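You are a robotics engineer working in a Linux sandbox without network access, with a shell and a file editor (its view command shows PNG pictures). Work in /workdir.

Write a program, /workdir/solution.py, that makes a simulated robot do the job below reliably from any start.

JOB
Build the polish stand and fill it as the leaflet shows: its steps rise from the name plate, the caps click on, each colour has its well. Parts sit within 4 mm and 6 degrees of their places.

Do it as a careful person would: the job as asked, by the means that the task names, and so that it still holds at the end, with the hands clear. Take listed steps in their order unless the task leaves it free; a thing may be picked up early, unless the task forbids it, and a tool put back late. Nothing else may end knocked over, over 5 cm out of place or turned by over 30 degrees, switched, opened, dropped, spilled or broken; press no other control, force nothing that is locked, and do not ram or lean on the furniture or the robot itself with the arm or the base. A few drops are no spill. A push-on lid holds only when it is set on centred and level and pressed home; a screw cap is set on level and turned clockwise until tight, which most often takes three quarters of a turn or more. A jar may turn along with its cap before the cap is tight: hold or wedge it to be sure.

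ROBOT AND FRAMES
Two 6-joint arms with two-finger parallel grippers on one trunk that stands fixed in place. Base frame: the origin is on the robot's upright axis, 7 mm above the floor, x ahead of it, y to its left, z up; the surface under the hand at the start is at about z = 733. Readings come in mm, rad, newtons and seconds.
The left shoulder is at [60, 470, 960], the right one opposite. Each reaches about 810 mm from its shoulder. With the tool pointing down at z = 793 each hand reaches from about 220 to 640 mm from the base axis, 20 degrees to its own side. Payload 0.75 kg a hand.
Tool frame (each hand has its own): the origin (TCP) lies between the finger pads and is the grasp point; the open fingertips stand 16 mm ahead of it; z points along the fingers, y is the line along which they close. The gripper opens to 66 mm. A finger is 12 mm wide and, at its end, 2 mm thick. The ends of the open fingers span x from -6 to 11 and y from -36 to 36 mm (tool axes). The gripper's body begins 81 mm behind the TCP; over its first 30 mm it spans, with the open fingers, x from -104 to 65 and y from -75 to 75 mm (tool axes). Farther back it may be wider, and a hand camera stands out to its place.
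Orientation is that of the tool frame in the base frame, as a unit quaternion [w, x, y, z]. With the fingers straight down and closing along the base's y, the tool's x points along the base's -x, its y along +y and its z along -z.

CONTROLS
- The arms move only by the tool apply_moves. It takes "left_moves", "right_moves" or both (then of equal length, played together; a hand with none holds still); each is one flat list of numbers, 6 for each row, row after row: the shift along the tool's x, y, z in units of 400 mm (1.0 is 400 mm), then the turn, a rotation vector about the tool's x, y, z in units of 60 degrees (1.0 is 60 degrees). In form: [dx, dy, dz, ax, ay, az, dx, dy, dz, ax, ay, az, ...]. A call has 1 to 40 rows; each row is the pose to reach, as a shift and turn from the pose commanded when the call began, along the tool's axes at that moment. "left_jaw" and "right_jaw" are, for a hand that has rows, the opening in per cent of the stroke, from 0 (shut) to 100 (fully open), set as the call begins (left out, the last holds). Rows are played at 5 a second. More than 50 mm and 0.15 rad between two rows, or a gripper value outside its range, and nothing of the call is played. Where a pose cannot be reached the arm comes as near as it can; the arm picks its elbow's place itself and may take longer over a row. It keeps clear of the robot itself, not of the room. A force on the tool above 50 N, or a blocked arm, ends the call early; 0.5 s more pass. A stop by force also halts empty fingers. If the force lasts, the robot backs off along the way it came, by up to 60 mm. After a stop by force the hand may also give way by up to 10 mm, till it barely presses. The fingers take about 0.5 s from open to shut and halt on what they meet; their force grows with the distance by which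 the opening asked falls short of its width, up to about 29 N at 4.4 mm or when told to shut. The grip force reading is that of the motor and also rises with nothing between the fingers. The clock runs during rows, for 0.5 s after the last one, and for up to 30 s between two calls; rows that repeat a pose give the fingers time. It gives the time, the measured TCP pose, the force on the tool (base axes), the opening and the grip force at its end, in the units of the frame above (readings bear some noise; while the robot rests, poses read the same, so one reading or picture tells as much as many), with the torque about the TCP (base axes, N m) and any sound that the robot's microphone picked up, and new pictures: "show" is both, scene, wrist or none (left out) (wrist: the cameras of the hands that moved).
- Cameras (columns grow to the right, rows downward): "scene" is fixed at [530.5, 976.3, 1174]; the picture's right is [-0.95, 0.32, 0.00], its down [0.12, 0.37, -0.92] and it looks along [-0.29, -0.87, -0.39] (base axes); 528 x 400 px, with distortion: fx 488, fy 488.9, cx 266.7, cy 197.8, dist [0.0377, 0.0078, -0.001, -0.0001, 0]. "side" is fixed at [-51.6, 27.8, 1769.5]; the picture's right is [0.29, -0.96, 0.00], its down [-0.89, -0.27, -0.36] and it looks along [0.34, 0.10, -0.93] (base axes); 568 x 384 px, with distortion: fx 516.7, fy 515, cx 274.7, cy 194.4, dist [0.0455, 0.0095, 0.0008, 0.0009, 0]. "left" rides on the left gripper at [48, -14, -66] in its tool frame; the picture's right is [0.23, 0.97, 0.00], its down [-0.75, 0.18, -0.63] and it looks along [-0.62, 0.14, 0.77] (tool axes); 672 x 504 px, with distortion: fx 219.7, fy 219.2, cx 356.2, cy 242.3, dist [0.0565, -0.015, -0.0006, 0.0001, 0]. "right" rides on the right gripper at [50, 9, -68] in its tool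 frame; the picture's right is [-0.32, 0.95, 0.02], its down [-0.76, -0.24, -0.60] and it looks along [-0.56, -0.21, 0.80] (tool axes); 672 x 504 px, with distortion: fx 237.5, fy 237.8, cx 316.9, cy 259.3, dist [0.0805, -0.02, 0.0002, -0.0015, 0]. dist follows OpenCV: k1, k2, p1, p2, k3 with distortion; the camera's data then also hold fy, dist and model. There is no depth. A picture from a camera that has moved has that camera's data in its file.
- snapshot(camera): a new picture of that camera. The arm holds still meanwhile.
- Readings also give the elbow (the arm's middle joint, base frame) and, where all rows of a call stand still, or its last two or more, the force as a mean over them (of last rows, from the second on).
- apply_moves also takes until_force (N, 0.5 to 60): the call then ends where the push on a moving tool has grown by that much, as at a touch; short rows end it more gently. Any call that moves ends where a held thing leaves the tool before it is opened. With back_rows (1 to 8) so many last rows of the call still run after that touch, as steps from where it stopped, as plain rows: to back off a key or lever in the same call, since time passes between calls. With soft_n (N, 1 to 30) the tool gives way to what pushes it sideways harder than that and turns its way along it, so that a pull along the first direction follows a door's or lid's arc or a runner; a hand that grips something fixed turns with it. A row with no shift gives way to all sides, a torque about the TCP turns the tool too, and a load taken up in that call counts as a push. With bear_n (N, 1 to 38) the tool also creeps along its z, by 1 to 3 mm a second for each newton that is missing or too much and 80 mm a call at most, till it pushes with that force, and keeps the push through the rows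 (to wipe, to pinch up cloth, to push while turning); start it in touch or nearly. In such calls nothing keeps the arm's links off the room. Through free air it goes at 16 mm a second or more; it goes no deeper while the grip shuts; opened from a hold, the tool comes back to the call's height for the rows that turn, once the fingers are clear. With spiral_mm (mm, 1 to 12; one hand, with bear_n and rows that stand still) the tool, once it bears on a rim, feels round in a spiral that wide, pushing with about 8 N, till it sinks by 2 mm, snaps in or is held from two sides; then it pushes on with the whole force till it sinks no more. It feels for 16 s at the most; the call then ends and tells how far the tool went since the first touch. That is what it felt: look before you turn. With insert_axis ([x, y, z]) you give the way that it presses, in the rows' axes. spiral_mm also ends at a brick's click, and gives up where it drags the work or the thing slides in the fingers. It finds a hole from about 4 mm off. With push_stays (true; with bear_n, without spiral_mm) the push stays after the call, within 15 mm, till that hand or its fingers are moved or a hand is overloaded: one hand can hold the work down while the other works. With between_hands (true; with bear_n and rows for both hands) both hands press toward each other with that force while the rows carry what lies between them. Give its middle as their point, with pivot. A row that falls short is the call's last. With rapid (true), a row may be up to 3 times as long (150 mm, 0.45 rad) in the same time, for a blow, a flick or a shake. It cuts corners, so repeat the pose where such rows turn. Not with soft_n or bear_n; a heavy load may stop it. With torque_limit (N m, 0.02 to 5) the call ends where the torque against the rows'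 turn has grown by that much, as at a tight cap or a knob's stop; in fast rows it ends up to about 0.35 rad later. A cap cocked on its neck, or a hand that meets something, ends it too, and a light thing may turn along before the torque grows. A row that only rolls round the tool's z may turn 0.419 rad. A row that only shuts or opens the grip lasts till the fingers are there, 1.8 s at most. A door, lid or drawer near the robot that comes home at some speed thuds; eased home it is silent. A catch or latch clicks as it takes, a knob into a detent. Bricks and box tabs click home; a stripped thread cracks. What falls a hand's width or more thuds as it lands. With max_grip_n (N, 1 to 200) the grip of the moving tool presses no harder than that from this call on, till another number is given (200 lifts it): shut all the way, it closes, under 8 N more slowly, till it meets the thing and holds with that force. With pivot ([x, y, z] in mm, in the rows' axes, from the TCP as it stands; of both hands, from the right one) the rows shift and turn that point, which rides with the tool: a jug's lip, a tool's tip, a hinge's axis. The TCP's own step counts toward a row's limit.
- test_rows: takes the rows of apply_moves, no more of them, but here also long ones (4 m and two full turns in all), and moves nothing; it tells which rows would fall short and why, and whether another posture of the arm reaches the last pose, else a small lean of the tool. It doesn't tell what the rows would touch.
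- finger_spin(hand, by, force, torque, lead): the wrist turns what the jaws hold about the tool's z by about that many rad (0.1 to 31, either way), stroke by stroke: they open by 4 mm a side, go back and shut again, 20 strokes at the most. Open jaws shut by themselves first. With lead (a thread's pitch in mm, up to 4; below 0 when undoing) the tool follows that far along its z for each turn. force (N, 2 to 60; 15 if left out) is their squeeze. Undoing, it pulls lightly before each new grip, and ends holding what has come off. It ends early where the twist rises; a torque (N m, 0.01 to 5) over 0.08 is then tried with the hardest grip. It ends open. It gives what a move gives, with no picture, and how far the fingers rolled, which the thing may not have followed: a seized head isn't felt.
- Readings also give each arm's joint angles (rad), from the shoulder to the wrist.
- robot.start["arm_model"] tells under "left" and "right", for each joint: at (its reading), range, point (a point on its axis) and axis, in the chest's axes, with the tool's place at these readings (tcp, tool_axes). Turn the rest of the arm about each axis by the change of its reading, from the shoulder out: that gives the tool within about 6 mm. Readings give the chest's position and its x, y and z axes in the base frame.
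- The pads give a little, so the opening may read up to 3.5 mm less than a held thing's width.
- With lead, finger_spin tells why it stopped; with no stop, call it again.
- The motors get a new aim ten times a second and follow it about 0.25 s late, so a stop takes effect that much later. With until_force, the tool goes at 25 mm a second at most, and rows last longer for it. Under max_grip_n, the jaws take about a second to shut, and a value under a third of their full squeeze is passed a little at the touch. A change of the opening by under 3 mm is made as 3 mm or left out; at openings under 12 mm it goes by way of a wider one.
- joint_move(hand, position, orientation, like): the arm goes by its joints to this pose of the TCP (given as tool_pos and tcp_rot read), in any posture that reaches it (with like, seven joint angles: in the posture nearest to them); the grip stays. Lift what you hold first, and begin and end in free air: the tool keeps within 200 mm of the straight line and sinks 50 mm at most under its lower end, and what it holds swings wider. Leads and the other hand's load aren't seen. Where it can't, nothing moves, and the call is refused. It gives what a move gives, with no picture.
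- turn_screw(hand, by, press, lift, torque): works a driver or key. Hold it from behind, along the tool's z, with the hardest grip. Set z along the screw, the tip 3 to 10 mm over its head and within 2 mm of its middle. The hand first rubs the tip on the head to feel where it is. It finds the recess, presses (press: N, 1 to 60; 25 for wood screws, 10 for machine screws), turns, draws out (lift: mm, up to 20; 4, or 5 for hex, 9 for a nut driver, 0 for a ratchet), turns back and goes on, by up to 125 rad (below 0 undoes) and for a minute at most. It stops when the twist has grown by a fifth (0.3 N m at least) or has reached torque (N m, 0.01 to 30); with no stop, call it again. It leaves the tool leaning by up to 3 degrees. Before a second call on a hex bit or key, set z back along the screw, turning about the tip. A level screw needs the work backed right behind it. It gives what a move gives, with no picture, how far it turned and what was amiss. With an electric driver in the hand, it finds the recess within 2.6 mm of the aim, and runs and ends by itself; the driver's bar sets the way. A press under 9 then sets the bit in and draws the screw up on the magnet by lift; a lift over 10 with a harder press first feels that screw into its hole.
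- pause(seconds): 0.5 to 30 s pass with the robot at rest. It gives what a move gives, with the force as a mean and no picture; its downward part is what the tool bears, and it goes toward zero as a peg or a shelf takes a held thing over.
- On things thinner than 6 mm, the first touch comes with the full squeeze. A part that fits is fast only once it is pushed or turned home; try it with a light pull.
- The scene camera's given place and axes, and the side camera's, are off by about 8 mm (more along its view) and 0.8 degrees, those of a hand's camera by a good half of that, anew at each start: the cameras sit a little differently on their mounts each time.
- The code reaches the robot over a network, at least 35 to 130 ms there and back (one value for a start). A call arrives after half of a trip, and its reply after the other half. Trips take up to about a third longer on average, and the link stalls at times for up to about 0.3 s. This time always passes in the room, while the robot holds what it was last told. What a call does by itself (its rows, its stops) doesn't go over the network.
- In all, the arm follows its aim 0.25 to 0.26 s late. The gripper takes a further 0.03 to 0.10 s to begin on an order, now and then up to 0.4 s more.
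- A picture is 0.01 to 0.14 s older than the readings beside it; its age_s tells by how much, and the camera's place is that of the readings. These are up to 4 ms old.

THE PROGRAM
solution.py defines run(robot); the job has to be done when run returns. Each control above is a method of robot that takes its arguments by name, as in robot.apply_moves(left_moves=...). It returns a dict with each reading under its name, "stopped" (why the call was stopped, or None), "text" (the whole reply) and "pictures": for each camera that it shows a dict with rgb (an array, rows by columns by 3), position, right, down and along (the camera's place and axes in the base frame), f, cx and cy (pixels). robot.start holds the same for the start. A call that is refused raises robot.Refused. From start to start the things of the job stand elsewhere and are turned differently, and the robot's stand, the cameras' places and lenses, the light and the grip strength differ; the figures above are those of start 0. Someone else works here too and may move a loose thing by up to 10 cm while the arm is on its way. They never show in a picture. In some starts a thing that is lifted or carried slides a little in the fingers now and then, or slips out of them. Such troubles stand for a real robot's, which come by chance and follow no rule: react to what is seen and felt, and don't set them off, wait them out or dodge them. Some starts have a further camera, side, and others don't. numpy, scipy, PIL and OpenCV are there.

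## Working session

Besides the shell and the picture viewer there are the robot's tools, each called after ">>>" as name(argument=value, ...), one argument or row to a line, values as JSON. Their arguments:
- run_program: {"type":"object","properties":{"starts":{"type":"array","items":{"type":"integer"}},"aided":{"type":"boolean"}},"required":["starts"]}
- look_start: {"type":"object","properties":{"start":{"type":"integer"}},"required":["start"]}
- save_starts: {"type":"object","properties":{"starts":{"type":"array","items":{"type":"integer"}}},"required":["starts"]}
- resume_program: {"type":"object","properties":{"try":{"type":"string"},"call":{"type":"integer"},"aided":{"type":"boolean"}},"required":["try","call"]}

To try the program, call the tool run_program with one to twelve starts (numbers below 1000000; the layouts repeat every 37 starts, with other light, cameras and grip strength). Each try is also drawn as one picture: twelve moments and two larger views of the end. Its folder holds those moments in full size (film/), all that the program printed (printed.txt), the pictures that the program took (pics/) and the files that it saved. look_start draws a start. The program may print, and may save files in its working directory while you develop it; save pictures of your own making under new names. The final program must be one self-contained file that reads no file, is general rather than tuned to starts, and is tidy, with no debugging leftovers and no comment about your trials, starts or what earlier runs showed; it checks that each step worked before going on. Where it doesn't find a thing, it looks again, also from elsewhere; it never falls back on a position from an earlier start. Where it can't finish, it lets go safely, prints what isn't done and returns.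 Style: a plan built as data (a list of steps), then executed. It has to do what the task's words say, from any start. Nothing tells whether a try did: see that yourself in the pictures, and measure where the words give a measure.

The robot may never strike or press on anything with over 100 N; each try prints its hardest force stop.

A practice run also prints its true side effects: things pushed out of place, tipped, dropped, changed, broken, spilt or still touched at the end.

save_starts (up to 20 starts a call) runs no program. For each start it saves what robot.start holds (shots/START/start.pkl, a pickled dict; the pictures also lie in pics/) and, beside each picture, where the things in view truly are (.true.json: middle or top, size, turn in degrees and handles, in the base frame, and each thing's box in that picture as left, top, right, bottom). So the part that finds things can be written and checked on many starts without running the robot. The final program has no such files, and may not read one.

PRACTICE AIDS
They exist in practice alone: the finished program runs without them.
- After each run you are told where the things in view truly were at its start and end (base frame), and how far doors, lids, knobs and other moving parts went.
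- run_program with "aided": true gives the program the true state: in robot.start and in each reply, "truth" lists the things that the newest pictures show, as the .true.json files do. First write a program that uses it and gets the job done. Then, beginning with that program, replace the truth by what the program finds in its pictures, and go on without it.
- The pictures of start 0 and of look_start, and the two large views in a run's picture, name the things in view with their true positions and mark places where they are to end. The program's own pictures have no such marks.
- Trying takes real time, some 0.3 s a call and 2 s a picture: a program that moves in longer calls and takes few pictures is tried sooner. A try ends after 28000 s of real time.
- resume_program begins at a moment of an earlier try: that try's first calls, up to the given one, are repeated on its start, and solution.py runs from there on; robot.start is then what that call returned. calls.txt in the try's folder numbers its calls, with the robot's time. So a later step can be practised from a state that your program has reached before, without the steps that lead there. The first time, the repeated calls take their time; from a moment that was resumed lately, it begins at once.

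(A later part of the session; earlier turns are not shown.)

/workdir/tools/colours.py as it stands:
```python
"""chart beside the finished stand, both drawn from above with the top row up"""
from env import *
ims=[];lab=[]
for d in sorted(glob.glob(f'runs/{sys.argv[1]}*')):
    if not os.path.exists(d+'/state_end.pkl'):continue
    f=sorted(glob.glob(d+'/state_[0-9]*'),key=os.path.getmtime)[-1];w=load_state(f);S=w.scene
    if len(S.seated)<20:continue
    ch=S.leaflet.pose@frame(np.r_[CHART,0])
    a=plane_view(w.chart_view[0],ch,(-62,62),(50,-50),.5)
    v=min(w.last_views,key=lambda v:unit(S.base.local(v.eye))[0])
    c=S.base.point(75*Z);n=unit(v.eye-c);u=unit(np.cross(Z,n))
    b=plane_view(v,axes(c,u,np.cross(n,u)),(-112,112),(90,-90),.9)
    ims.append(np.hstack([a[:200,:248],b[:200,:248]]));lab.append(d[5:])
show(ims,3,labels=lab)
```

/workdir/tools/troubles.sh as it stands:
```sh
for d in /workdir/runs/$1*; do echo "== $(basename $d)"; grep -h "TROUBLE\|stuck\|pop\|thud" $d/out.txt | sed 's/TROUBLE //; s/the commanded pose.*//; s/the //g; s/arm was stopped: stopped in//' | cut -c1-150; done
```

>>> run_program(
  starts=[23,26,28,32,33,34,35,36,38,43,52,59],
  aided=true,
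)

```text
start 23: the program ran to its end; ended at 1121 s after 495 calls; force stops 0; side effects: none; picture: runs/023_start23/film.png
truly, at the start (base frame, mm): stepped side middle [460.0, 352.0, 806.0], turned 88.0 degrees; stepped side middle [458.0, 305.0, 806.0], turned 88.0 degrees; bamboo shelf middle [328.0, 511.0, 756.0], turned 85.0 degrees; gel polish bottle middle [469.0, -52.0, 784.0], turned 100.0 degrees; gel polish bottle middle [387.0, -265.0, 753.0], turned 171.0 degrees; gel polish bottle middle [595.0, 178.0, 758.0], turned 97.0 degrees; bamboo shelf middle [316.0, 168.0, 757.0], turned 88.0 degrees; gel polish bottle middle [556.0, 144.0, 784.0], turned 48.0 degrees; gel polish bottle middle [422.0, -234.0, 754.0], turned -162.0 degrees; gel polish bottle middle [474.0, 17.0, 784.0], turned 149.0 degrees; bamboo shelf middle [311.0, -37.0, 757.0], turned 84.0 degrees; gel polish bottle middle [517.0, -18.0, 784.0], turned 89.0 degrees; gel polish bottle middle [374.0, -8.0, 784.0], turned 56.0 degrees; gel polish bottle middle [461.0, -251.0, 754.0], turned 176.0 degrees; peg cap middle [564.0, 345.0, 756.0], turned 42.0 degrees; peg cap middle [407.0, 477.0, 756.0], turned -144.0 degrees
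truly, at the end (base frame, mm): stepped side middle [455.0, 242.0, 809.0], turned -93.0 degrees; stepped side middle [449.0, 84.0, 809.0], turned -93.0 degrees; bamboo shelf middle [451.0, 163.0, 820.0], turned 88.0 degrees; gel polish bottle middle [408.0, 209.0, 822.0], turned -160.0 degrees; gel polish bottle middle [406.0, 166.0, 822.0], turned -159.0 degrees; gel polish bottle middle [404.0, 122.0, 822.0], turned -55.0 degrees; bamboo shelf middle [406.0, 166.0, 790.0], turned -93.0 degrees; gel polish bottle middle [453.0, 207.0, 851.0], turned 30.0 degrees; gel polish bottle middle [452.0, 163.0, 851.0], turned 83.0 degrees; gel polish bottle middle [450.0, 120.0, 852.0], turned -158.0 degrees; bamboo shelf middle [497.0, 161.0, 850.0], turned 88.0 degrees; gel polish bottle middle [499.0, 204.0, 881.0], turned 25.0 degrees; gel polish bottle middle [498.0, 161.0, 881.0], turned 87.0 degrees; gel polish bottle middle [497.0, 117.0, 881.0], turned -33.0 degrees; peg cap middle [494.0, 82.0, 863.0], turned -51.0 degrees; peg cap middle [403.0, 86.0, 804.0], turned 32.0 degrees
1 troubles; ALL DONE cpu 52 mem 226

start 26: the program ran to its end; ended at 1301 s after 522 calls; force stops 0; side effects: none; picture: runs/023_start26/film.png
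truly, at the start (base frame, mm): stepped side middle [494.0, 226.0, 805.0], turned 84.0 degrees; stepped side middle [489.0, 179.0, 805.0], turned 84.0 degrees; bamboo shelf middle [403.0, 418.0, 746.0], turned -176.0 degrees; gel polish bottle middle [607.0, -141.0, 753.0], turned 85.0 degrees; gel polish bottle middle [390.0, -103.0, 783.0], turned -165.0 degrees; gel polish bottle middle [506.0, -190.0, 783.0], turned -11.0 degrees; bamboo shelf middle [350.0, 58.0, 755.0], turned 87.0 degrees; gel polish bottle middle [470.0, -268.0, 783.0], turned 76.0 degrees; gel polish bottle middle [537.0, -363.0, 753.0], turned 176.0 degrees; gel polish bottle middle [494.0, -125.0, 783.0], turned -113.0 degrees; bamboo shelf middle [324.0, -155.0, 755.0], turned -104.0 degrees; gel polish bottle middle [575.0, 25.0, 783.0], turned -37.0 degrees; gel polish bottle middle [384.0, -174.0, 783.0], turned -99.0 degrees; gel polish bottle middle [414.0, -319.0, 773.0], turned 68.0 degrees; peg cap middle [526.0, 294.0, 755.0], turned 86.0 degrees; peg cap middle [595.0, 404.0, 745.0], turned 67.0 degrees
truly, at the end (base frame, mm): stepped side middle [463.0, -41.0, 808.0], turned -97.0 degrees; stepped side middle [483.0, 116.0, 808.0], turned -97.0 degrees; bamboo shelf middle [472.0, 38.0, 819.0], turned -97.0 degrees; gel polish bottle middle [431.0, 85.0, 821.0], turned 139.0 degrees; gel polish bottle middle [426.0, 42.0, 821.0], turned -73.0 degrees; gel polish bottle middle [421.0, 0.0, 821.0], turned 47.0 degrees; bamboo shelf middle [427.0, 42.0, 789.0], turned 83.0 degrees; gel polish bottle middle [477.0, 80.0, 850.0], turned 129.0 degrees; gel polish bottle middle [472.0, 37.0, 850.0], turned -29.0 degrees; gel polish bottle middle [467.0, -5.0, 850.0], turned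 -87.0 degrees; bamboo shelf middle [518.0, 32.0, 848.0], turned -97.0 degrees; gel polish bottle middle [524.0, 76.0, 880.0], turned -107.0 degrees; gel polish bottle middle [518.0, 33.0, 880.0], turned -24.0 degrees; gel polish bottle middle [512.0, -11.0, 880.0], turned -152.0 degrees; peg cap middle [437.0, 121.0, 803.0], turned -39.0 degrees; peg cap middle [528.0, 110.0, 862.0], turned 1.0 degrees
3 troubles; ALL DONE cpu 60 mem 226

start 28: the program ran to its end; ended at 1076 s after 456 calls; force stops 0; side effects: none; picture: runs/023_start28/film.png
truly, at the start (base frame, mm): stepped side middle [419.0, 316.0, 807.0], turned 92.0 degrees; stepped side middle [421.0, 271.0, 807.0], turned 92.0 degrees; bamboo shelf middle [299.0, 334.0, 761.0], turned 86.0 degrees; gel polish bottle middle [503.0, -80.0, 787.0], turned 160.0 degrees; gel polish bottle middle [557.0, -202.0, 777.0], turned -24.0 degrees; gel polish bottle middle [576.0, 179.0, 757.0], turned 91.0 degrees; bamboo shelf middle [298.0, 119.0, 761.0], turned -86.0 degrees; gel polish bottle middle [444.0, -83.0, 787.0], turned -85.0 degrees; gel polish bottle middle [604.0, -61.0, 758.0], turned 95.0 degrees; gel polish bottle middle [411.0, -7.0, 787.0], turned -43.0 degrees; bamboo shelf middle [309.0, -81.0, 761.0], turned 87.0 degrees; gel polish bottle middle [327.0, -214.0, 777.0], turned 171.0 degrees; gel polish bottle middle [502.0, -207.0, 777.0], turned -92.0 degrees; gel polish bottle middle [372.0, -49.0, 787.0], turned 118.0 degrees; peg cap middle [491.0, 440.0, 760.0], turned -21.0 degrees; peg cap middle [354.0, 385.0, 760.0], turned -24.0 degrees
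truly, at the end (base frame, mm): stepped side middle [420.0, 214.0, 810.0], turned -87.0 degrees; stepped side middle [427.0, 64.0, 810.0], turned -87.0 degrees; bamboo shelf middle [424.0, 139.0, 820.0], turned 93.0 degrees; gel polish bottle middle [378.0, 178.0, 822.0], turned -100.0 degrees; gel polish bottle middle [380.0, 137.0, 822.0], turned 32.0 degrees; gel polish bottle middle [382.0, 96.0, 822.0], turned -63.0 degrees; bamboo shelf middle [380.0, 137.0, 792.0], turned -87.0 degrees; gel polish bottle middle [421.0, 180.0, 850.0], turned -27.0 degrees; gel polish bottle middle [424.0, 139.0, 850.0], turned 129.0 degrees; gel polish bottle middle [426.0, 99.0, 850.0], turned 50.0 degrees; bamboo shelf middle [466.0, 141.0, 848.0], turned 93.0 degrees; gel polish bottle middle [464.0, 183.0, 878.0], turned -86.0 degrees; gel polish bottle middle [466.0, 141.0, 878.0], turned -92.0 degrees; gel polish bottle middle [469.0, 100.0, 878.0], turned -152.0 degrees; peg cap middle [384.0, 62.0, 805.0], turned 89.0 degrees; peg cap middle [463.0, 216.0, 861.0], turned -131.0 degrees
1 troubles; ALL DONE cpu 46 mem 227

start 32: the program ran to its end; ended at 1053 s after 456 calls; force stops 0; side effects: none; picture: runs/023_start32/film.png
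truly, at the start (base frame, mm): stepped side middle [471.0, 245.0, 813.0], turned 87.0 degrees; stepped side middle [468.0, 198.0, 813.0], turned 87.0 degrees; bamboo shelf middle [385.0, 406.0, 762.0], turned 5.0 degrees; gel polish bottle middle [391.0, -175.0, 792.0], turned -72.0 degrees; gel polish bottle middle [337.0, -300.0, 782.0], turned 11.0 degrees; gel polish bottle middle [488.0, -168.0, 792.0], turned -26.0 degrees; bamboo shelf middle [329.0, 79.0, 765.0], turned 85.0 degrees; gel polish bottle middle [538.0, -117.0, 792.0], turned 58.0 degrees; gel polish bottle middle [452.0, -129.0, 792.0], turned -62.0 degrees; gel polish bottle middle [528.0, -258.0, 792.0], turned 65.0 degrees; bamboo shelf middle [320.0, -166.0, 765.0], turned 84.0 degrees; gel polish bottle middle [400.0, -62.0, 792.0], turned 10.0 degrees; gel polish bottle middle [445.0, -71.0, 792.0], turned -40.0 degrees; gel polish bottle middle [427.0, -258.0, 792.0], turned 177.0 degrees; peg cap middle [571.0, 427.0, 755.0], turned 87.0 degrees; peg cap middle [564.0, 221.0, 764.0], turned 47.0 degrees
truly, at the end (base frame, mm): stepped side middle [454.0, -17.0, 816.0], turned -93.0 degrees; stepped side middle [464.0, 137.0, 816.0], turned -93.0 degrees; bamboo shelf middle [458.0, 59.0, 827.0], turned 87.0 degrees; gel polish bottle middle [417.0, 105.0, 829.0], turned 11.0 degrees; gel polish bottle middle [414.0, 63.0, 829.0], turned -28.0 degrees; gel polish bottle middle [411.0, 19.0, 829.0], turned 45.0 degrees; bamboo shelf middle [414.0, 62.0, 798.0], turned 87.0 degrees; gel polish bottle middle [461.0, 101.0, 858.0], turned 39.0 degrees; gel polish bottle middle [459.0, 60.0, 858.0], turned 19.0 degrees; gel polish bottle middle [455.0, 16.0, 858.0], turned 153.0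 degrees; bamboo shelf middle [503.0, 57.0, 856.0], turned 87.0 degrees; gel polish bottle middle [505.0, 99.0, 887.0], turned 24.0 degrees; gel polish bottle middle [503.0, 57.0, 887.0], turned 2.0 degrees; gel polish bottle middle [500.0, 14.0, 887.0], turned -110.0 degrees; peg cap middle [410.0, -15.0, 811.0], turned 12.0 degrees; peg cap middle [454.0, -17.0, 840.0], turned 74.0 degrees
2 troubles; ALL DONE cpu 44 mem 225

start 33: the program ran to its end; ended at 1182 s after 495 calls; force stops 0; side effects: none; picture: runs/023_start33/film.png
truly, at the start (base frame, mm): stepped side middle [458.0, 191.0, 816.0], turned 92.0 degrees; stepped side middle [460.0, 143.0, 816.0], turned 92.0 degrees; bamboo shelf middle [319.0, 215.0, 767.0], turned 92.0 degrees; gel polish bottle middle [564.0, -16.0, 795.0], turned 139.0 degrees; gel polish bottle middle [566.0, -301.0, 795.0], turned 14.0 degrees; gel polish bottle middle [394.0, -136.0, 795.0], turned 43.0 degrees; bamboo shelf middle [291.0, 4.0, 765.0], turned -91.0 degrees; gel polish bottle middle [412.0, -247.0, 795.0], turned 29.0 degrees; gel polish bottle middle [427.0, -308.0, 795.0], turned 10.0 degrees; gel polish bottle middle [476.0, -302.0, 795.0], turned 135.0 degrees; bamboo shelf middle [348.0, -217.0, 767.0], turned 93.0 degrees; gel polish bottle middle [549.0, -149.0, 795.0], turned 58.0 degrees; gel polish bottle middle [468.0, -190.0, 795.0], turned -162.0 degrees; gel polish bottle middle [618.0, -199.0, 767.0], turned 98.0 degrees; peg cap middle [432.0, 386.0, 756.0], turned -76.0 degrees; peg cap middle [359.0, 381.0, 756.0], turned -52.0 degrees
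truly, at the end (base frame, mm): stepped side middle [461.0, 79.0, 819.0], turned -88.0 degrees; stepped side middle [466.0, -80.0, 819.0], turned -88.0 degrees; bamboo shelf middle [417.0, -2.0, 801.0], turned -88.0 degrees; gel polish bottle middle [415.0, 42.0, 833.0], turned 159.0 degrees; gel polish bottle middle [417.0, -1.0, 833.0], turned -32.0 degrees; gel polish bottle middle [418.0, -46.0, 833.0], turned 138.0 degrees; bamboo shelf middle [463.0, -1.0, 831.0], turned -88.0 degrees; gel polish bottle middle [461.0, 43.0, 863.0], turned -11.0 degrees; gel polish bottle middle [463.0, 0.0, 863.0], turned 151.0 degrees; gel polish bottle middle [464.0, -45.0, 863.0], turned -163.0 degrees; bamboo shelf middle [509.0, 1.0, 861.0], turned 92.0 degrees; gel polish bottle middle [507.0, 45.0, 893.0], turned 44.0 degrees; gel polish bottle middle [509.0, 0.0, 893.0], turned -102.0 degrees; gel polish bottle middle [511.0, -44.0, 893.0], turned 116.0 degrees; peg cap middle [415.0, 78.0, 815.0], turned 43.0 degrees; peg cap middle [512.0, -79.0, 874.0], turned -77.0 degrees
4 troubles; ALL DONE cpu 50 mem 226

start 34: the program ran to its end; ended at 1067 s after 452 calls; force stops 0; side effects: none; picture: runs/023_start34/film.png
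truly, at the start (base frame, mm): stepped side middle [455.0, 252.0, 802.0], turned 91.0 degrees; stepped side middle [456.0, 206.0, 802.0], turned 91.0 degrees; bamboo shelf middle [303.0, 304.0, 755.0], turned 89.0 degrees; gel polish bottle middle [526.0, -50.0, 781.0], turned -16.0 degrees; gel polish bottle middle [371.0, -276.0, 772.0], turned -114.0 degrees; gel polish bottle middle [411.0, -128.0, 781.0], turned 175.0 degrees; bamboo shelf middle [331.0, 87.0, 755.0], turned 85.0 degrees; gel polish bottle middle [532.0, -221.0, 781.0], turned 122.0 degrees; gel polish bottle middle [502.0, -122.0, 781.0], turned -30.0 degrees; gel polish bottle middle [602.0, -104.0, 751.0], turned -57.0 degrees; bamboo shelf middle [329.0, -144.0, 755.0], turned -92.0 degrees; gel polish bottle middle [424.0, -77.0, 781.0], turned -9.0 degrees; gel polish bottle middle [460.0, -289.0, 772.0], turned 98.0 degrees; gel polish bottle middle [581.0, 43.0, 772.0], turned 38.0 degrees; peg cap middle [514.0, 427.0, 745.0], turned 3.0 degrees; peg cap middle [575.0, 323.0, 745.0], turned -13.0 degrees
truly, at the end (base frame, mm): stepped side middle [450.0, 151.0, 805.0], turned -89.0 degrees; stepped side middle [453.0, 0.0, 805.0], turned -89.0 degrees; bamboo shelf middle [451.0, 75.0, 815.0], turned -89.0 degrees; gel polish bottle middle [406.0, 114.0, 817.0], turned -41.0 degrees; gel polish bottle middle [407.0, 73.0, 817.0], turned -150.0 degrees; gel polish bottle middle [408.0, 31.0, 817.0], turned 99.0 degrees; bamboo shelf middle [408.0, 73.0, 787.0], turned -89.0 degrees; gel polish bottle middle [450.0, 116.0, 846.0], turned 89.0 degrees; gel polish bottle middle [452.0, 75.0, 846.0], turned -54.0 degrees; gel polish bottle middle [453.0, 34.0, 846.0], turned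 82.0 degrees; bamboo shelf middle [494.0, 77.0, 844.0], turned -89.0 degrees; gel polish bottle middle [493.0, 119.0, 874.0], turned 66.0 degrees; gel polish bottle middle [495.0, 76.0, 874.0], turned 63.0 degrees; gel polish bottle middle [495.0, 35.0, 874.0], turned 10.0 degrees; peg cap middle [453.0, 0.0, 828.0], turned -63.0 degrees; peg cap middle [410.0, -1.0, 800.0], turned -41.0 degrees
1 troubles; ALL DONE cpu 48 mem 226

start 35: the program ran to its end; ended at 970 s after 399 calls; force stops 0; side effects: none; picture: runs/023_start35/film.png
truly, at the start (base frame, mm): stepped side middle [391.0, 306.0, 798.0], turned 96.0 degrees; stepped side middle [395.0, 260.0, 798.0], turned 96.0 degrees; bamboo shelf middle [463.0, 505.0, 741.0], turned 177.0 degrees; gel polish bottle middle [526.0, -14.0, 778.0], turned -7.0 degrees; gel polish bottle middle [514.0, -167.0, 778.0], turned 119.0 degrees; gel polish bottle middle [364.0, -89.0, 778.0], turned -4.0 degrees; bamboo shelf middle [278.0, 109.0, 751.0], turned 96.0 degrees; gel polish bottle middle [474.0, -236.0, 768.0], turned -19.0 degrees; gel polish bottle middle [390.0, -158.0, 778.0], turned 20.0 degrees; gel polish bottle middle [359.0, -23.0, 778.0], turned 101.0 degrees; bamboo shelf middle [310.0, -105.0, 751.0], turned 101.0 degrees; gel polish bottle middle [529.0, -72.0, 778.0], turned 63.0 degrees; gel polish bottle middle [508.0, 124.0, 778.0], turned -144.0 degrees; gel polish bottle middle [470.0, -60.0, 778.0], turned -36.0 degrees; peg cap middle [282.0, 411.0, 750.0], turned 55.0 degrees; peg cap middle [379.0, 422.0, 750.0], turned -122.0 degrees
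truly, at the end (base frame, mm): stepped side middle [396.0, 202.0, 801.0], turned -83.0 degrees; stepped side middle [415.0, 50.0, 801.0], turned -83.0 degrees; bamboo shelf middle [405.0, 127.0, 812.0], turned -83.0 degrees; gel polish bottle middle [356.0, 162.0, 814.0], turned 20.0 degrees; gel polish bottle middle [361.0, 120.0, 814.0], turned 93.0 degrees; gel polish bottle middle [366.0, 78.0, 814.0], turned 50.0 degrees; bamboo shelf middle [361.0, 120.0, 783.0], turned -83.0 degrees; gel polish bottle middle [400.0, 168.0, 843.0], turned 52.0 degrees; gel polish bottle middle [405.0, 127.0, 843.0], turned 160.0 degrees; gel polish bottle middle [410.0, 84.0, 843.0], turned 153.0 degrees; bamboo shelf middle [448.0, 132.0, 841.0], turned 97.0 degrees; gel polish bottle middle [443.0, 174.0, 872.0], turned -175.0 degrees; gel polish bottle middle [448.0, 132.0, 872.0], turned 166.0 degrees; gel polish bottle middle [453.0, 90.0, 872.0], turned -47.0 degrees; peg cap middle [440.0, 208.0, 854.0], turned -74.0 degrees; peg cap middle [371.0, 45.0, 797.0], turned 54.0 degrees
0 troubles; ALL DONE cpu 44 mem 226

start 36: the program ran to its end; ended at 959 s after 407 calls; force stops 0; side effects: none; picture: runs/023_start36/film.png
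truly, at the start (base frame, mm): stepped side middle [406.0, 154.0, 798.0], turned 103.0 degrees; stepped side middle [415.0, 85.0, 799.0], turned 95.0 degrees; bamboo shelf middle [280.0, 156.0, 750.0], turned 96.0 degrees; gel polish bottle middle [396.0, -360.0, 777.0], turned -92.0 degrees; gel polish bottle middle [552.0, -346.0, 777.0], turned 122.0 degrees; gel polish bottle middle [375.0, -267.0, 777.0], turned -101.0 degrees; bamboo shelf middle [300.0, -60.0, 750.0], turned 108.0 degrees; gel polish bottle middle [461.0, -238.0, 777.0], turned 94.0 degrees; gel polish bottle middle [374.0, -195.0, 777.0], turned -80.0 degrees; gel polish bottle middle [528.0, -224.0, 777.0], turned 123.0 degrees; bamboo shelf middle [316.0, -300.0, 750.0], turned 104.0 degrees; gel polish bottle middle [489.0, -374.0, 777.0], turned 156.0 degrees; gel polish bottle middle [531.0, -170.0, 777.0], turned -103.0 degrees; gel polish bottle middle [491.0, -180.0, 777.0], turned -179.0 degrees; peg cap middle [263.0, 320.0, 739.0], turned 63.0 degrees; peg cap middle [521.0, 47.0, 749.0], turned 127.0 degrees
truly, at the end (base frame, mm): stepped side middle [416.0, 16.0, 801.0], turned -85.0 degrees; stepped side middle [429.0, -140.0, 801.0], turned -85.0 degrees; bamboo shelf middle [467.0, -59.0, 842.0], turned -85.0 degrees; gel polish bottle middle [372.0, -24.0, 815.0], turned 36.0 degrees; gel polish bottle middle [376.0, -67.0, 814.0], turned -129.0 degrees; gel polish bottle middle [380.0, -110.0, 815.0], turned 16.0 degrees; bamboo shelf middle [377.0, -66.0, 783.0], turned -85.0 degrees; gel polish bottle middle [418.0, -20.0, 844.0], turned 147.0 degrees; gel polish bottle middle [421.0, -63.0, 844.0], turned 135.0 degrees; gel polish bottle middle [425.0, -106.0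, 844.0], turned -4.0 degrees; bamboo shelf middle [422.0, -63.0, 813.0], turned 95.0 degrees; gel polish bottle middle [462.0, -16.0, 873.0], turned 62.0 degrees; gel polish bottle middle [466.0, -59.0, 873.0], turned 145.0 degrees; gel polish bottle middle [470.0, -103.0, 874.0], turned 174.0 degrees; peg cap middle [416.0, 16.0, 826.0], turned -77.0 degrees; peg cap middle [461.0, 20.0, 856.0], turned 131.0 degrees
0 troubles; ALL DONE cpu 43 mem 227

start 38: the program ran to its end; ended at 1198 s after 511 calls; force stops 0; side effects: none; picture: runs/023_start38/film.png
truly, at the start (base frame, mm): stepped side middle [482.0, 308.0, 806.0], turned 97.0 degrees; stepped side middle [490.0, 245.0, 805.0], turned 94.0 degrees; bamboo shelf middle [315.0, 409.0, 758.0], turned -6.0 degrees; gel polish bottle middle [507.0, -53.0, 785.0], turned 149.0 degrees; gel polish bottle middle [440.0, -235.0, 776.0], turned -25.0 degrees; gel polish bottle middle [603.0, 105.0, 785.0], turned 132.0 degrees; bamboo shelf middle [343.0, 119.0, 758.0], turned 102.0 degrees; gel polish bottle middle [462.0, -83.0, 785.0], turned 66.0 degrees; gel polish bottle middle [594.0, -255.0, 756.0], turned 13.0 degrees; gel polish bottle middle [621.0, -24.0, 785.0], turned -86.0 degrees; bamboo shelf middle [395.0, -114.0, 758.0], turned 95.0 degrees; gel polish bottle middle [612.0, -86.0, 785.0], turned -117.0 degrees; gel polish bottle middle [506.0, -235.0, 776.0], turned -26.0 degrees; gel polish bottle middle [437.0, -31.0, 785.0], turned 124.0 degrees; peg cap middle [495.0, 353.0, 758.0], turned 66.0 degrees; peg cap middle [522.0, 494.0, 748.0], turned -71.0 degrees
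truly, at the end (base frame, mm): stepped side middle [490.0, 205.0, 809.0], turned -83.0 degrees; stepped side middle [508.0, 53.0, 809.0], turned -83.0 degrees; bamboo shelf middle [456.0, 124.0, 791.0], turned 96.0 degrees; gel polish bottle middle [451.0, 166.0, 821.0], turned -162.0 degrees; gel polish bottle middle [456.0, 124.0, 821.0], turned 125.0 degrees; gel polish bottle middle [461.0, 82.0, 821.0], turned -47.0 degrees; bamboo shelf middle [499.0, 128.0, 819.0], turned -84.0 degrees; gel polish bottle middle [495.0, 171.0, 850.0], turned 124.0 degrees; gel polish bottle middle [500.0, 129.0, 850.0], turned 105.0 degrees; gel polish bottle middle [503.0, 86.0, 850.0], turned -97.0 degrees; bamboo shelf middle [543.0, 134.0, 848.0], turned 97.0 degrees; gel polish bottle middle [539.0, 175.0, 879.0], turned -136.0 degrees; gel polish bottle middle [544.0, 134.0, 879.0], turned -108.0 degrees; gel polish bottle middle [548.0, 92.0, 879.0], turned 100.0 degrees; peg cap middle [490.0, 205.0, 833.0], turned 28.0 degrees; peg cap middle [464.0, 48.0, 804.0], turned -157.0 degrees
2 troubles; ALL DONE cpu 47 mem 226

start 43: the program ran to its end; ended at 979 s after 418 calls; force stops 0; side effects: none; picture: runs/023_start43/film.png
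truly, at the start (base frame, mm): stepped side middle [422.0, 342.0, 794.0], turned 89.0 degrees; stepped side middle [421.0, 298.0, 794.0], turned 89.0 degrees; bamboo shelf middle [271.0, 408.0, 748.0], turned 135.0 degrees; gel polish bottle middle [344.0, 25.0, 774.0], turned 178.0 degrees; gel polish bottle middle [364.0, -199.0, 764.0], turned -23.0 degrees; gel polish bottle middle [349.0, -29.0, 774.0], turned 109.0 degrees; bamboo shelf middle [295.0, 154.0, 748.0], turned 84.0 degrees; gel polish bottle middle [477.0, -143.0, 774.0], turned 44.0 degrees; gel polish bottle middle [434.0, -89.0, 774.0], turned 31.0 degrees; gel polish bottle middle [391.0, -30.0, 774.0], turned 73.0 degrees; bamboo shelf middle [288.0, -57.0, 748.0], turned 87.0 degrees; gel polish bottle middle [534.0, -14.0, 764.0], turned 25.0 degrees; gel polish bottle middle [426.0, 2.0, 774.0], turned -45.0 degrees; gel polish bottle middle [476.0, -72.0, 774.0], turned 101.0 degrees; peg cap middle [338.0, 441.0, 747.0], turned 106.0 degrees; peg cap middle [520.0, 512.0, 738.0], turned 44.0 degrees
truly, at the end (base frame, mm): stepped side middle [418.0, 89.0, 797.0], turned -90.0 degrees; stepped side middle [420.0, 238.0, 797.0], turned -90.0 degrees; bamboo shelf middle [418.0, 164.0, 807.0], turned -91.0 degrees; gel polish bottle middle [375.0, 206.0, 809.0], turned -60.0 degrees; gel polish bottle middle [375.0, 164.0, 809.0], turned -108.0 degrees; gel polish bottle middle [375.0, 123.0, 809.0], turned 152.0 degrees; bamboo shelf middle [376.0, 165.0, 779.0], turned 89.0 degrees; gel polish bottle middle [418.0, 205.0, 837.0], turned 137.0 degrees; gel polish bottle middle [418.0, 165.0, 837.0], turned 93.0 degrees; gel polish bottle middle [417.0, 124.0, 837.0], turned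 135.0 degrees; bamboo shelf middle [461.0, 163.0, 835.0], turned 89.0 degrees; gel polish bottle middle [462.0, 204.0, 865.0], turned -66.0 degrees; gel polish bottle middle [461.0, 164.0, 865.0], turned -89.0 degrees; gel polish bottle middle [461.0, 123.0, 865.0], turned 49.0 degrees; peg cap middle [461.0, 89.0, 848.0], turned -154.0 degrees; peg cap middle [377.0, 238.0, 792.0], turned 120.0 degrees
2 troubles; ALL DONE cpu 43 mem 226

start 52: the program ran to its end; ended at 1390 s after 596 calls; force stops 0; side effects: none; picture: runs/023_start52/film.png
truly, at the start (base frame, mm): stepped side middle [488.0, 226.0, 809.0], turned 87.0 degrees; stepped side middle [485.0, 179.0, 809.0], turned 87.0 degrees; bamboo shelf middle [363.0, 271.0, 761.0], turned 93.0 degrees; gel polish bottle middle [394.0, -268.0, 788.0], turned 90.0 degrees; gel polish bottle middle [474.0, -152.0, 788.0], turned -60.0 degrees; gel polish bottle middle [643.0, 85.0, 758.0], turned -82.0 degrees; bamboo shelf middle [354.0, 42.0, 761.0], turned 86.0 degrees; gel polish bottle middle [629.0, -99.0, 757.0], turned 40.0 degrees; gel polish bottle middle [643.0, 153.0, 758.0], turned -95.0 degrees; gel polish bottle middle [615.0, -136.0, 758.0], turned -100.0 degrees; bamboo shelf middle [296.0, -161.0, 759.0], turned 88.0 degrees; gel polish bottle middle [554.0, -185.0, 788.0], turned 14.0 degrees; gel polish bottle middle [399.0, -152.0, 788.0], turned 165.0 degrees; gel polish bottle middle [472.0, -283.0, 788.0], turned 172.0 degrees; peg cap middle [482.0, 433.0, 751.0], turned 83.0 degrees; peg cap middle [380.0, 433.0, 751.0], turned 72.0 degrees
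truly, at the end (base frame, mm): stepped side middle [445.0, -10.0, 812.0], turned -101.0 degrees; stepped side middle [476.0, 143.0, 812.0], turned -101.0 degrees; bamboo shelf middle [416.0, 75.0, 794.0], turned 79.0 degrees; gel polish bottle middle [425.0, 117.0, 825.0], turned 42.0 degrees; gel polish bottle middle [416.0, 76.0, 825.0], turned 0.0 degrees; gel polish bottle middle [408.0, 33.0, 825.0], turned 176.0 degrees; bamboo shelf middle [460.0, 67.0, 823.0], turned 79.0 degrees; gel polish bottle middle [468.0, 110.0, 854.0], turned 180.0 degrees; gel polish bottle middle [460.0, 68.0, 854.0], turned -26.0 degrees; gel polish bottle middle [452.0, 26.0, 854.0], turned 170.0 degrees; bamboo shelf middle [504.0, 58.0, 852.0], turned -101.0 degrees; gel polish bottle middle [512.0, 99.0, 884.0], turned -17.0 degrees; gel polish bottle middle [504.0, 58.0, 884.0], turned -117.0 degrees; gel polish bottle middle [496.0, 15.0, 884.0], turned 116.0 degrees; peg cap middle [476.0, 143.0, 837.0], turned 11.0 degrees; peg cap middle [401.0, -1.0, 808.0], turned 145.0 degrees
2 troubles; ALL DONE cpu 81 mem 226

start 59: the program ran to its end; ended at 1189 s after 511 calls; force stops 0; side effects: none; picture: runs/023_start59/film.png
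truly, at the start (base frame, mm): stepped side middle [512.0, 187.0, 811.0], turned 83.0 degrees; stepped side middle [506.0, 141.0, 811.0], turned 83.0 degrees; bamboo shelf middle [384.0, 233.0, 762.0], turned -92.0 degrees; gel polish bottle middle [614.0, -210.0, 760.0], turned -96.0 degrees; gel polish bottle middle [444.0, -414.0, 759.0], turned -12.0 degrees; gel polish bottle middle [412.0, -269.0, 790.0], turned -68.0 degrees; bamboo shelf middle [364.0, -8.0, 762.0], turned 75.0 degrees; gel polish bottle middle [487.0, -364.0, 780.0], turned 149.0 degrees; gel polish bottle middle [473.0, -180.0, 790.0], turned -101.0 degrees; gel polish bottle middle [494.0, -242.0, 790.0], turned 62.0 degrees; bamboo shelf middle [336.0, -215.0, 762.0], turned 77.0 degrees; gel polish bottle middle [421.0, -132.0, 790.0], turned -20.0 degrees; gel polish bottle middle [526.0, -153.0, 790.0], turned -89.0 degrees; gel polish bottle middle [621.0, -105.0, 760.0], turned -99.0 degrees; peg cap middle [517.0, 312.0, 762.0], turned -5.0 degrees; peg cap middle [524.0, 393.0, 752.0], turned -16.0 degrees
truly, at the end (base frame, mm): stepped side middle [495.0, 78.0, 814.0], turned -97.0 degrees; stepped side middle [477.0, -76.0, 814.0], turned -97.0 degrees; bamboo shelf middle [530.0, -4.0, 854.0], turned -97.0 degrees; gel polish bottle middle [446.0, 47.0, 826.0], turned -130.0 degrees; gel polish bottle middle [440.0, 5.0, 826.0], turned -45.0 degrees; gel polish bottle middle [435.0, -37.0, 826.0], turned 135.0 degrees; bamboo shelf middle [441.0, 6.0, 795.0], turned 83.0 degrees; gel polish bottle middle [492.0, 43.0, 856.0], turned -95.0 degrees; gel polish bottle middle [486.0, 1.0, 856.0], turned -47.0 degrees; gel polish bottle middle [481.0, -42.0, 856.0], turned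 -171.0 degrees; bamboo shelf middle [486.0, 0.0, 825.0], turned 83.0 degrees; gel polish bottle middle [535.0, 39.0, 885.0], turned 65.0 degrees; gel polish bottle middle [530.0, -3.0, 885.0], turned -57.0 degrees; gel polish bottle middle [525.0, -46.0, 885.0], turned -130.0 degrees; peg cap middle [451.0, 83.0, 809.0], turned -148.0 degrees; peg cap middle [432.0, -71.0, 809.0], turned -127.0 degrees
1 troubles; ALL DONE cpu 54 mem 225
```

```bash
cd /workdir && sh tools/troubles.sh 023 && ./py tools/colours.py 023
```

```text
== 023_start23
410 put in middle bottle of middle shelf: fingers did not get round bottle
== 023_start26
308 put on left cap of top shelf: fingers missed cap
318 put on left cap of top shelf: fingers missed cap
330 put on left cap of top shelf: fingers missed cap
== 023_start28
277 put on left cap of top shelf: cap is not where it was
== 023_start32
221 click on right cap of middle shelf: cap did not click
315 put in left bottle of top shelf: fingers did not get round bottle
== 023_start33
279 put on right cap of top shelf: fingers missed cap
291 put on right cap of top shelf: fingers missed cap
303 put on right cap of top shelf: fingers missed cap
323 put on right cap of top shelf: cap does not sit right
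== 023_start34
81 lay parts out: bottle did not stay where it was put
== 023_start35
== 023_start36
== 023_start38
222 put on left cap of middle shelf: cap is not where it was
463 put in middle bottle of bottom shelf: bottle does not go in
== 023_start43
169 put on right cap of middle shelf: cap is not where it was
232 put on right cap of top shelf: cap does not sit right
== 023_start52
164 fit right side: side does not sit right
362 click on right cap of middle shelf: cap did not click
== 023_start59
245 put on left cap of bottom shelf: cap is not where it was
```

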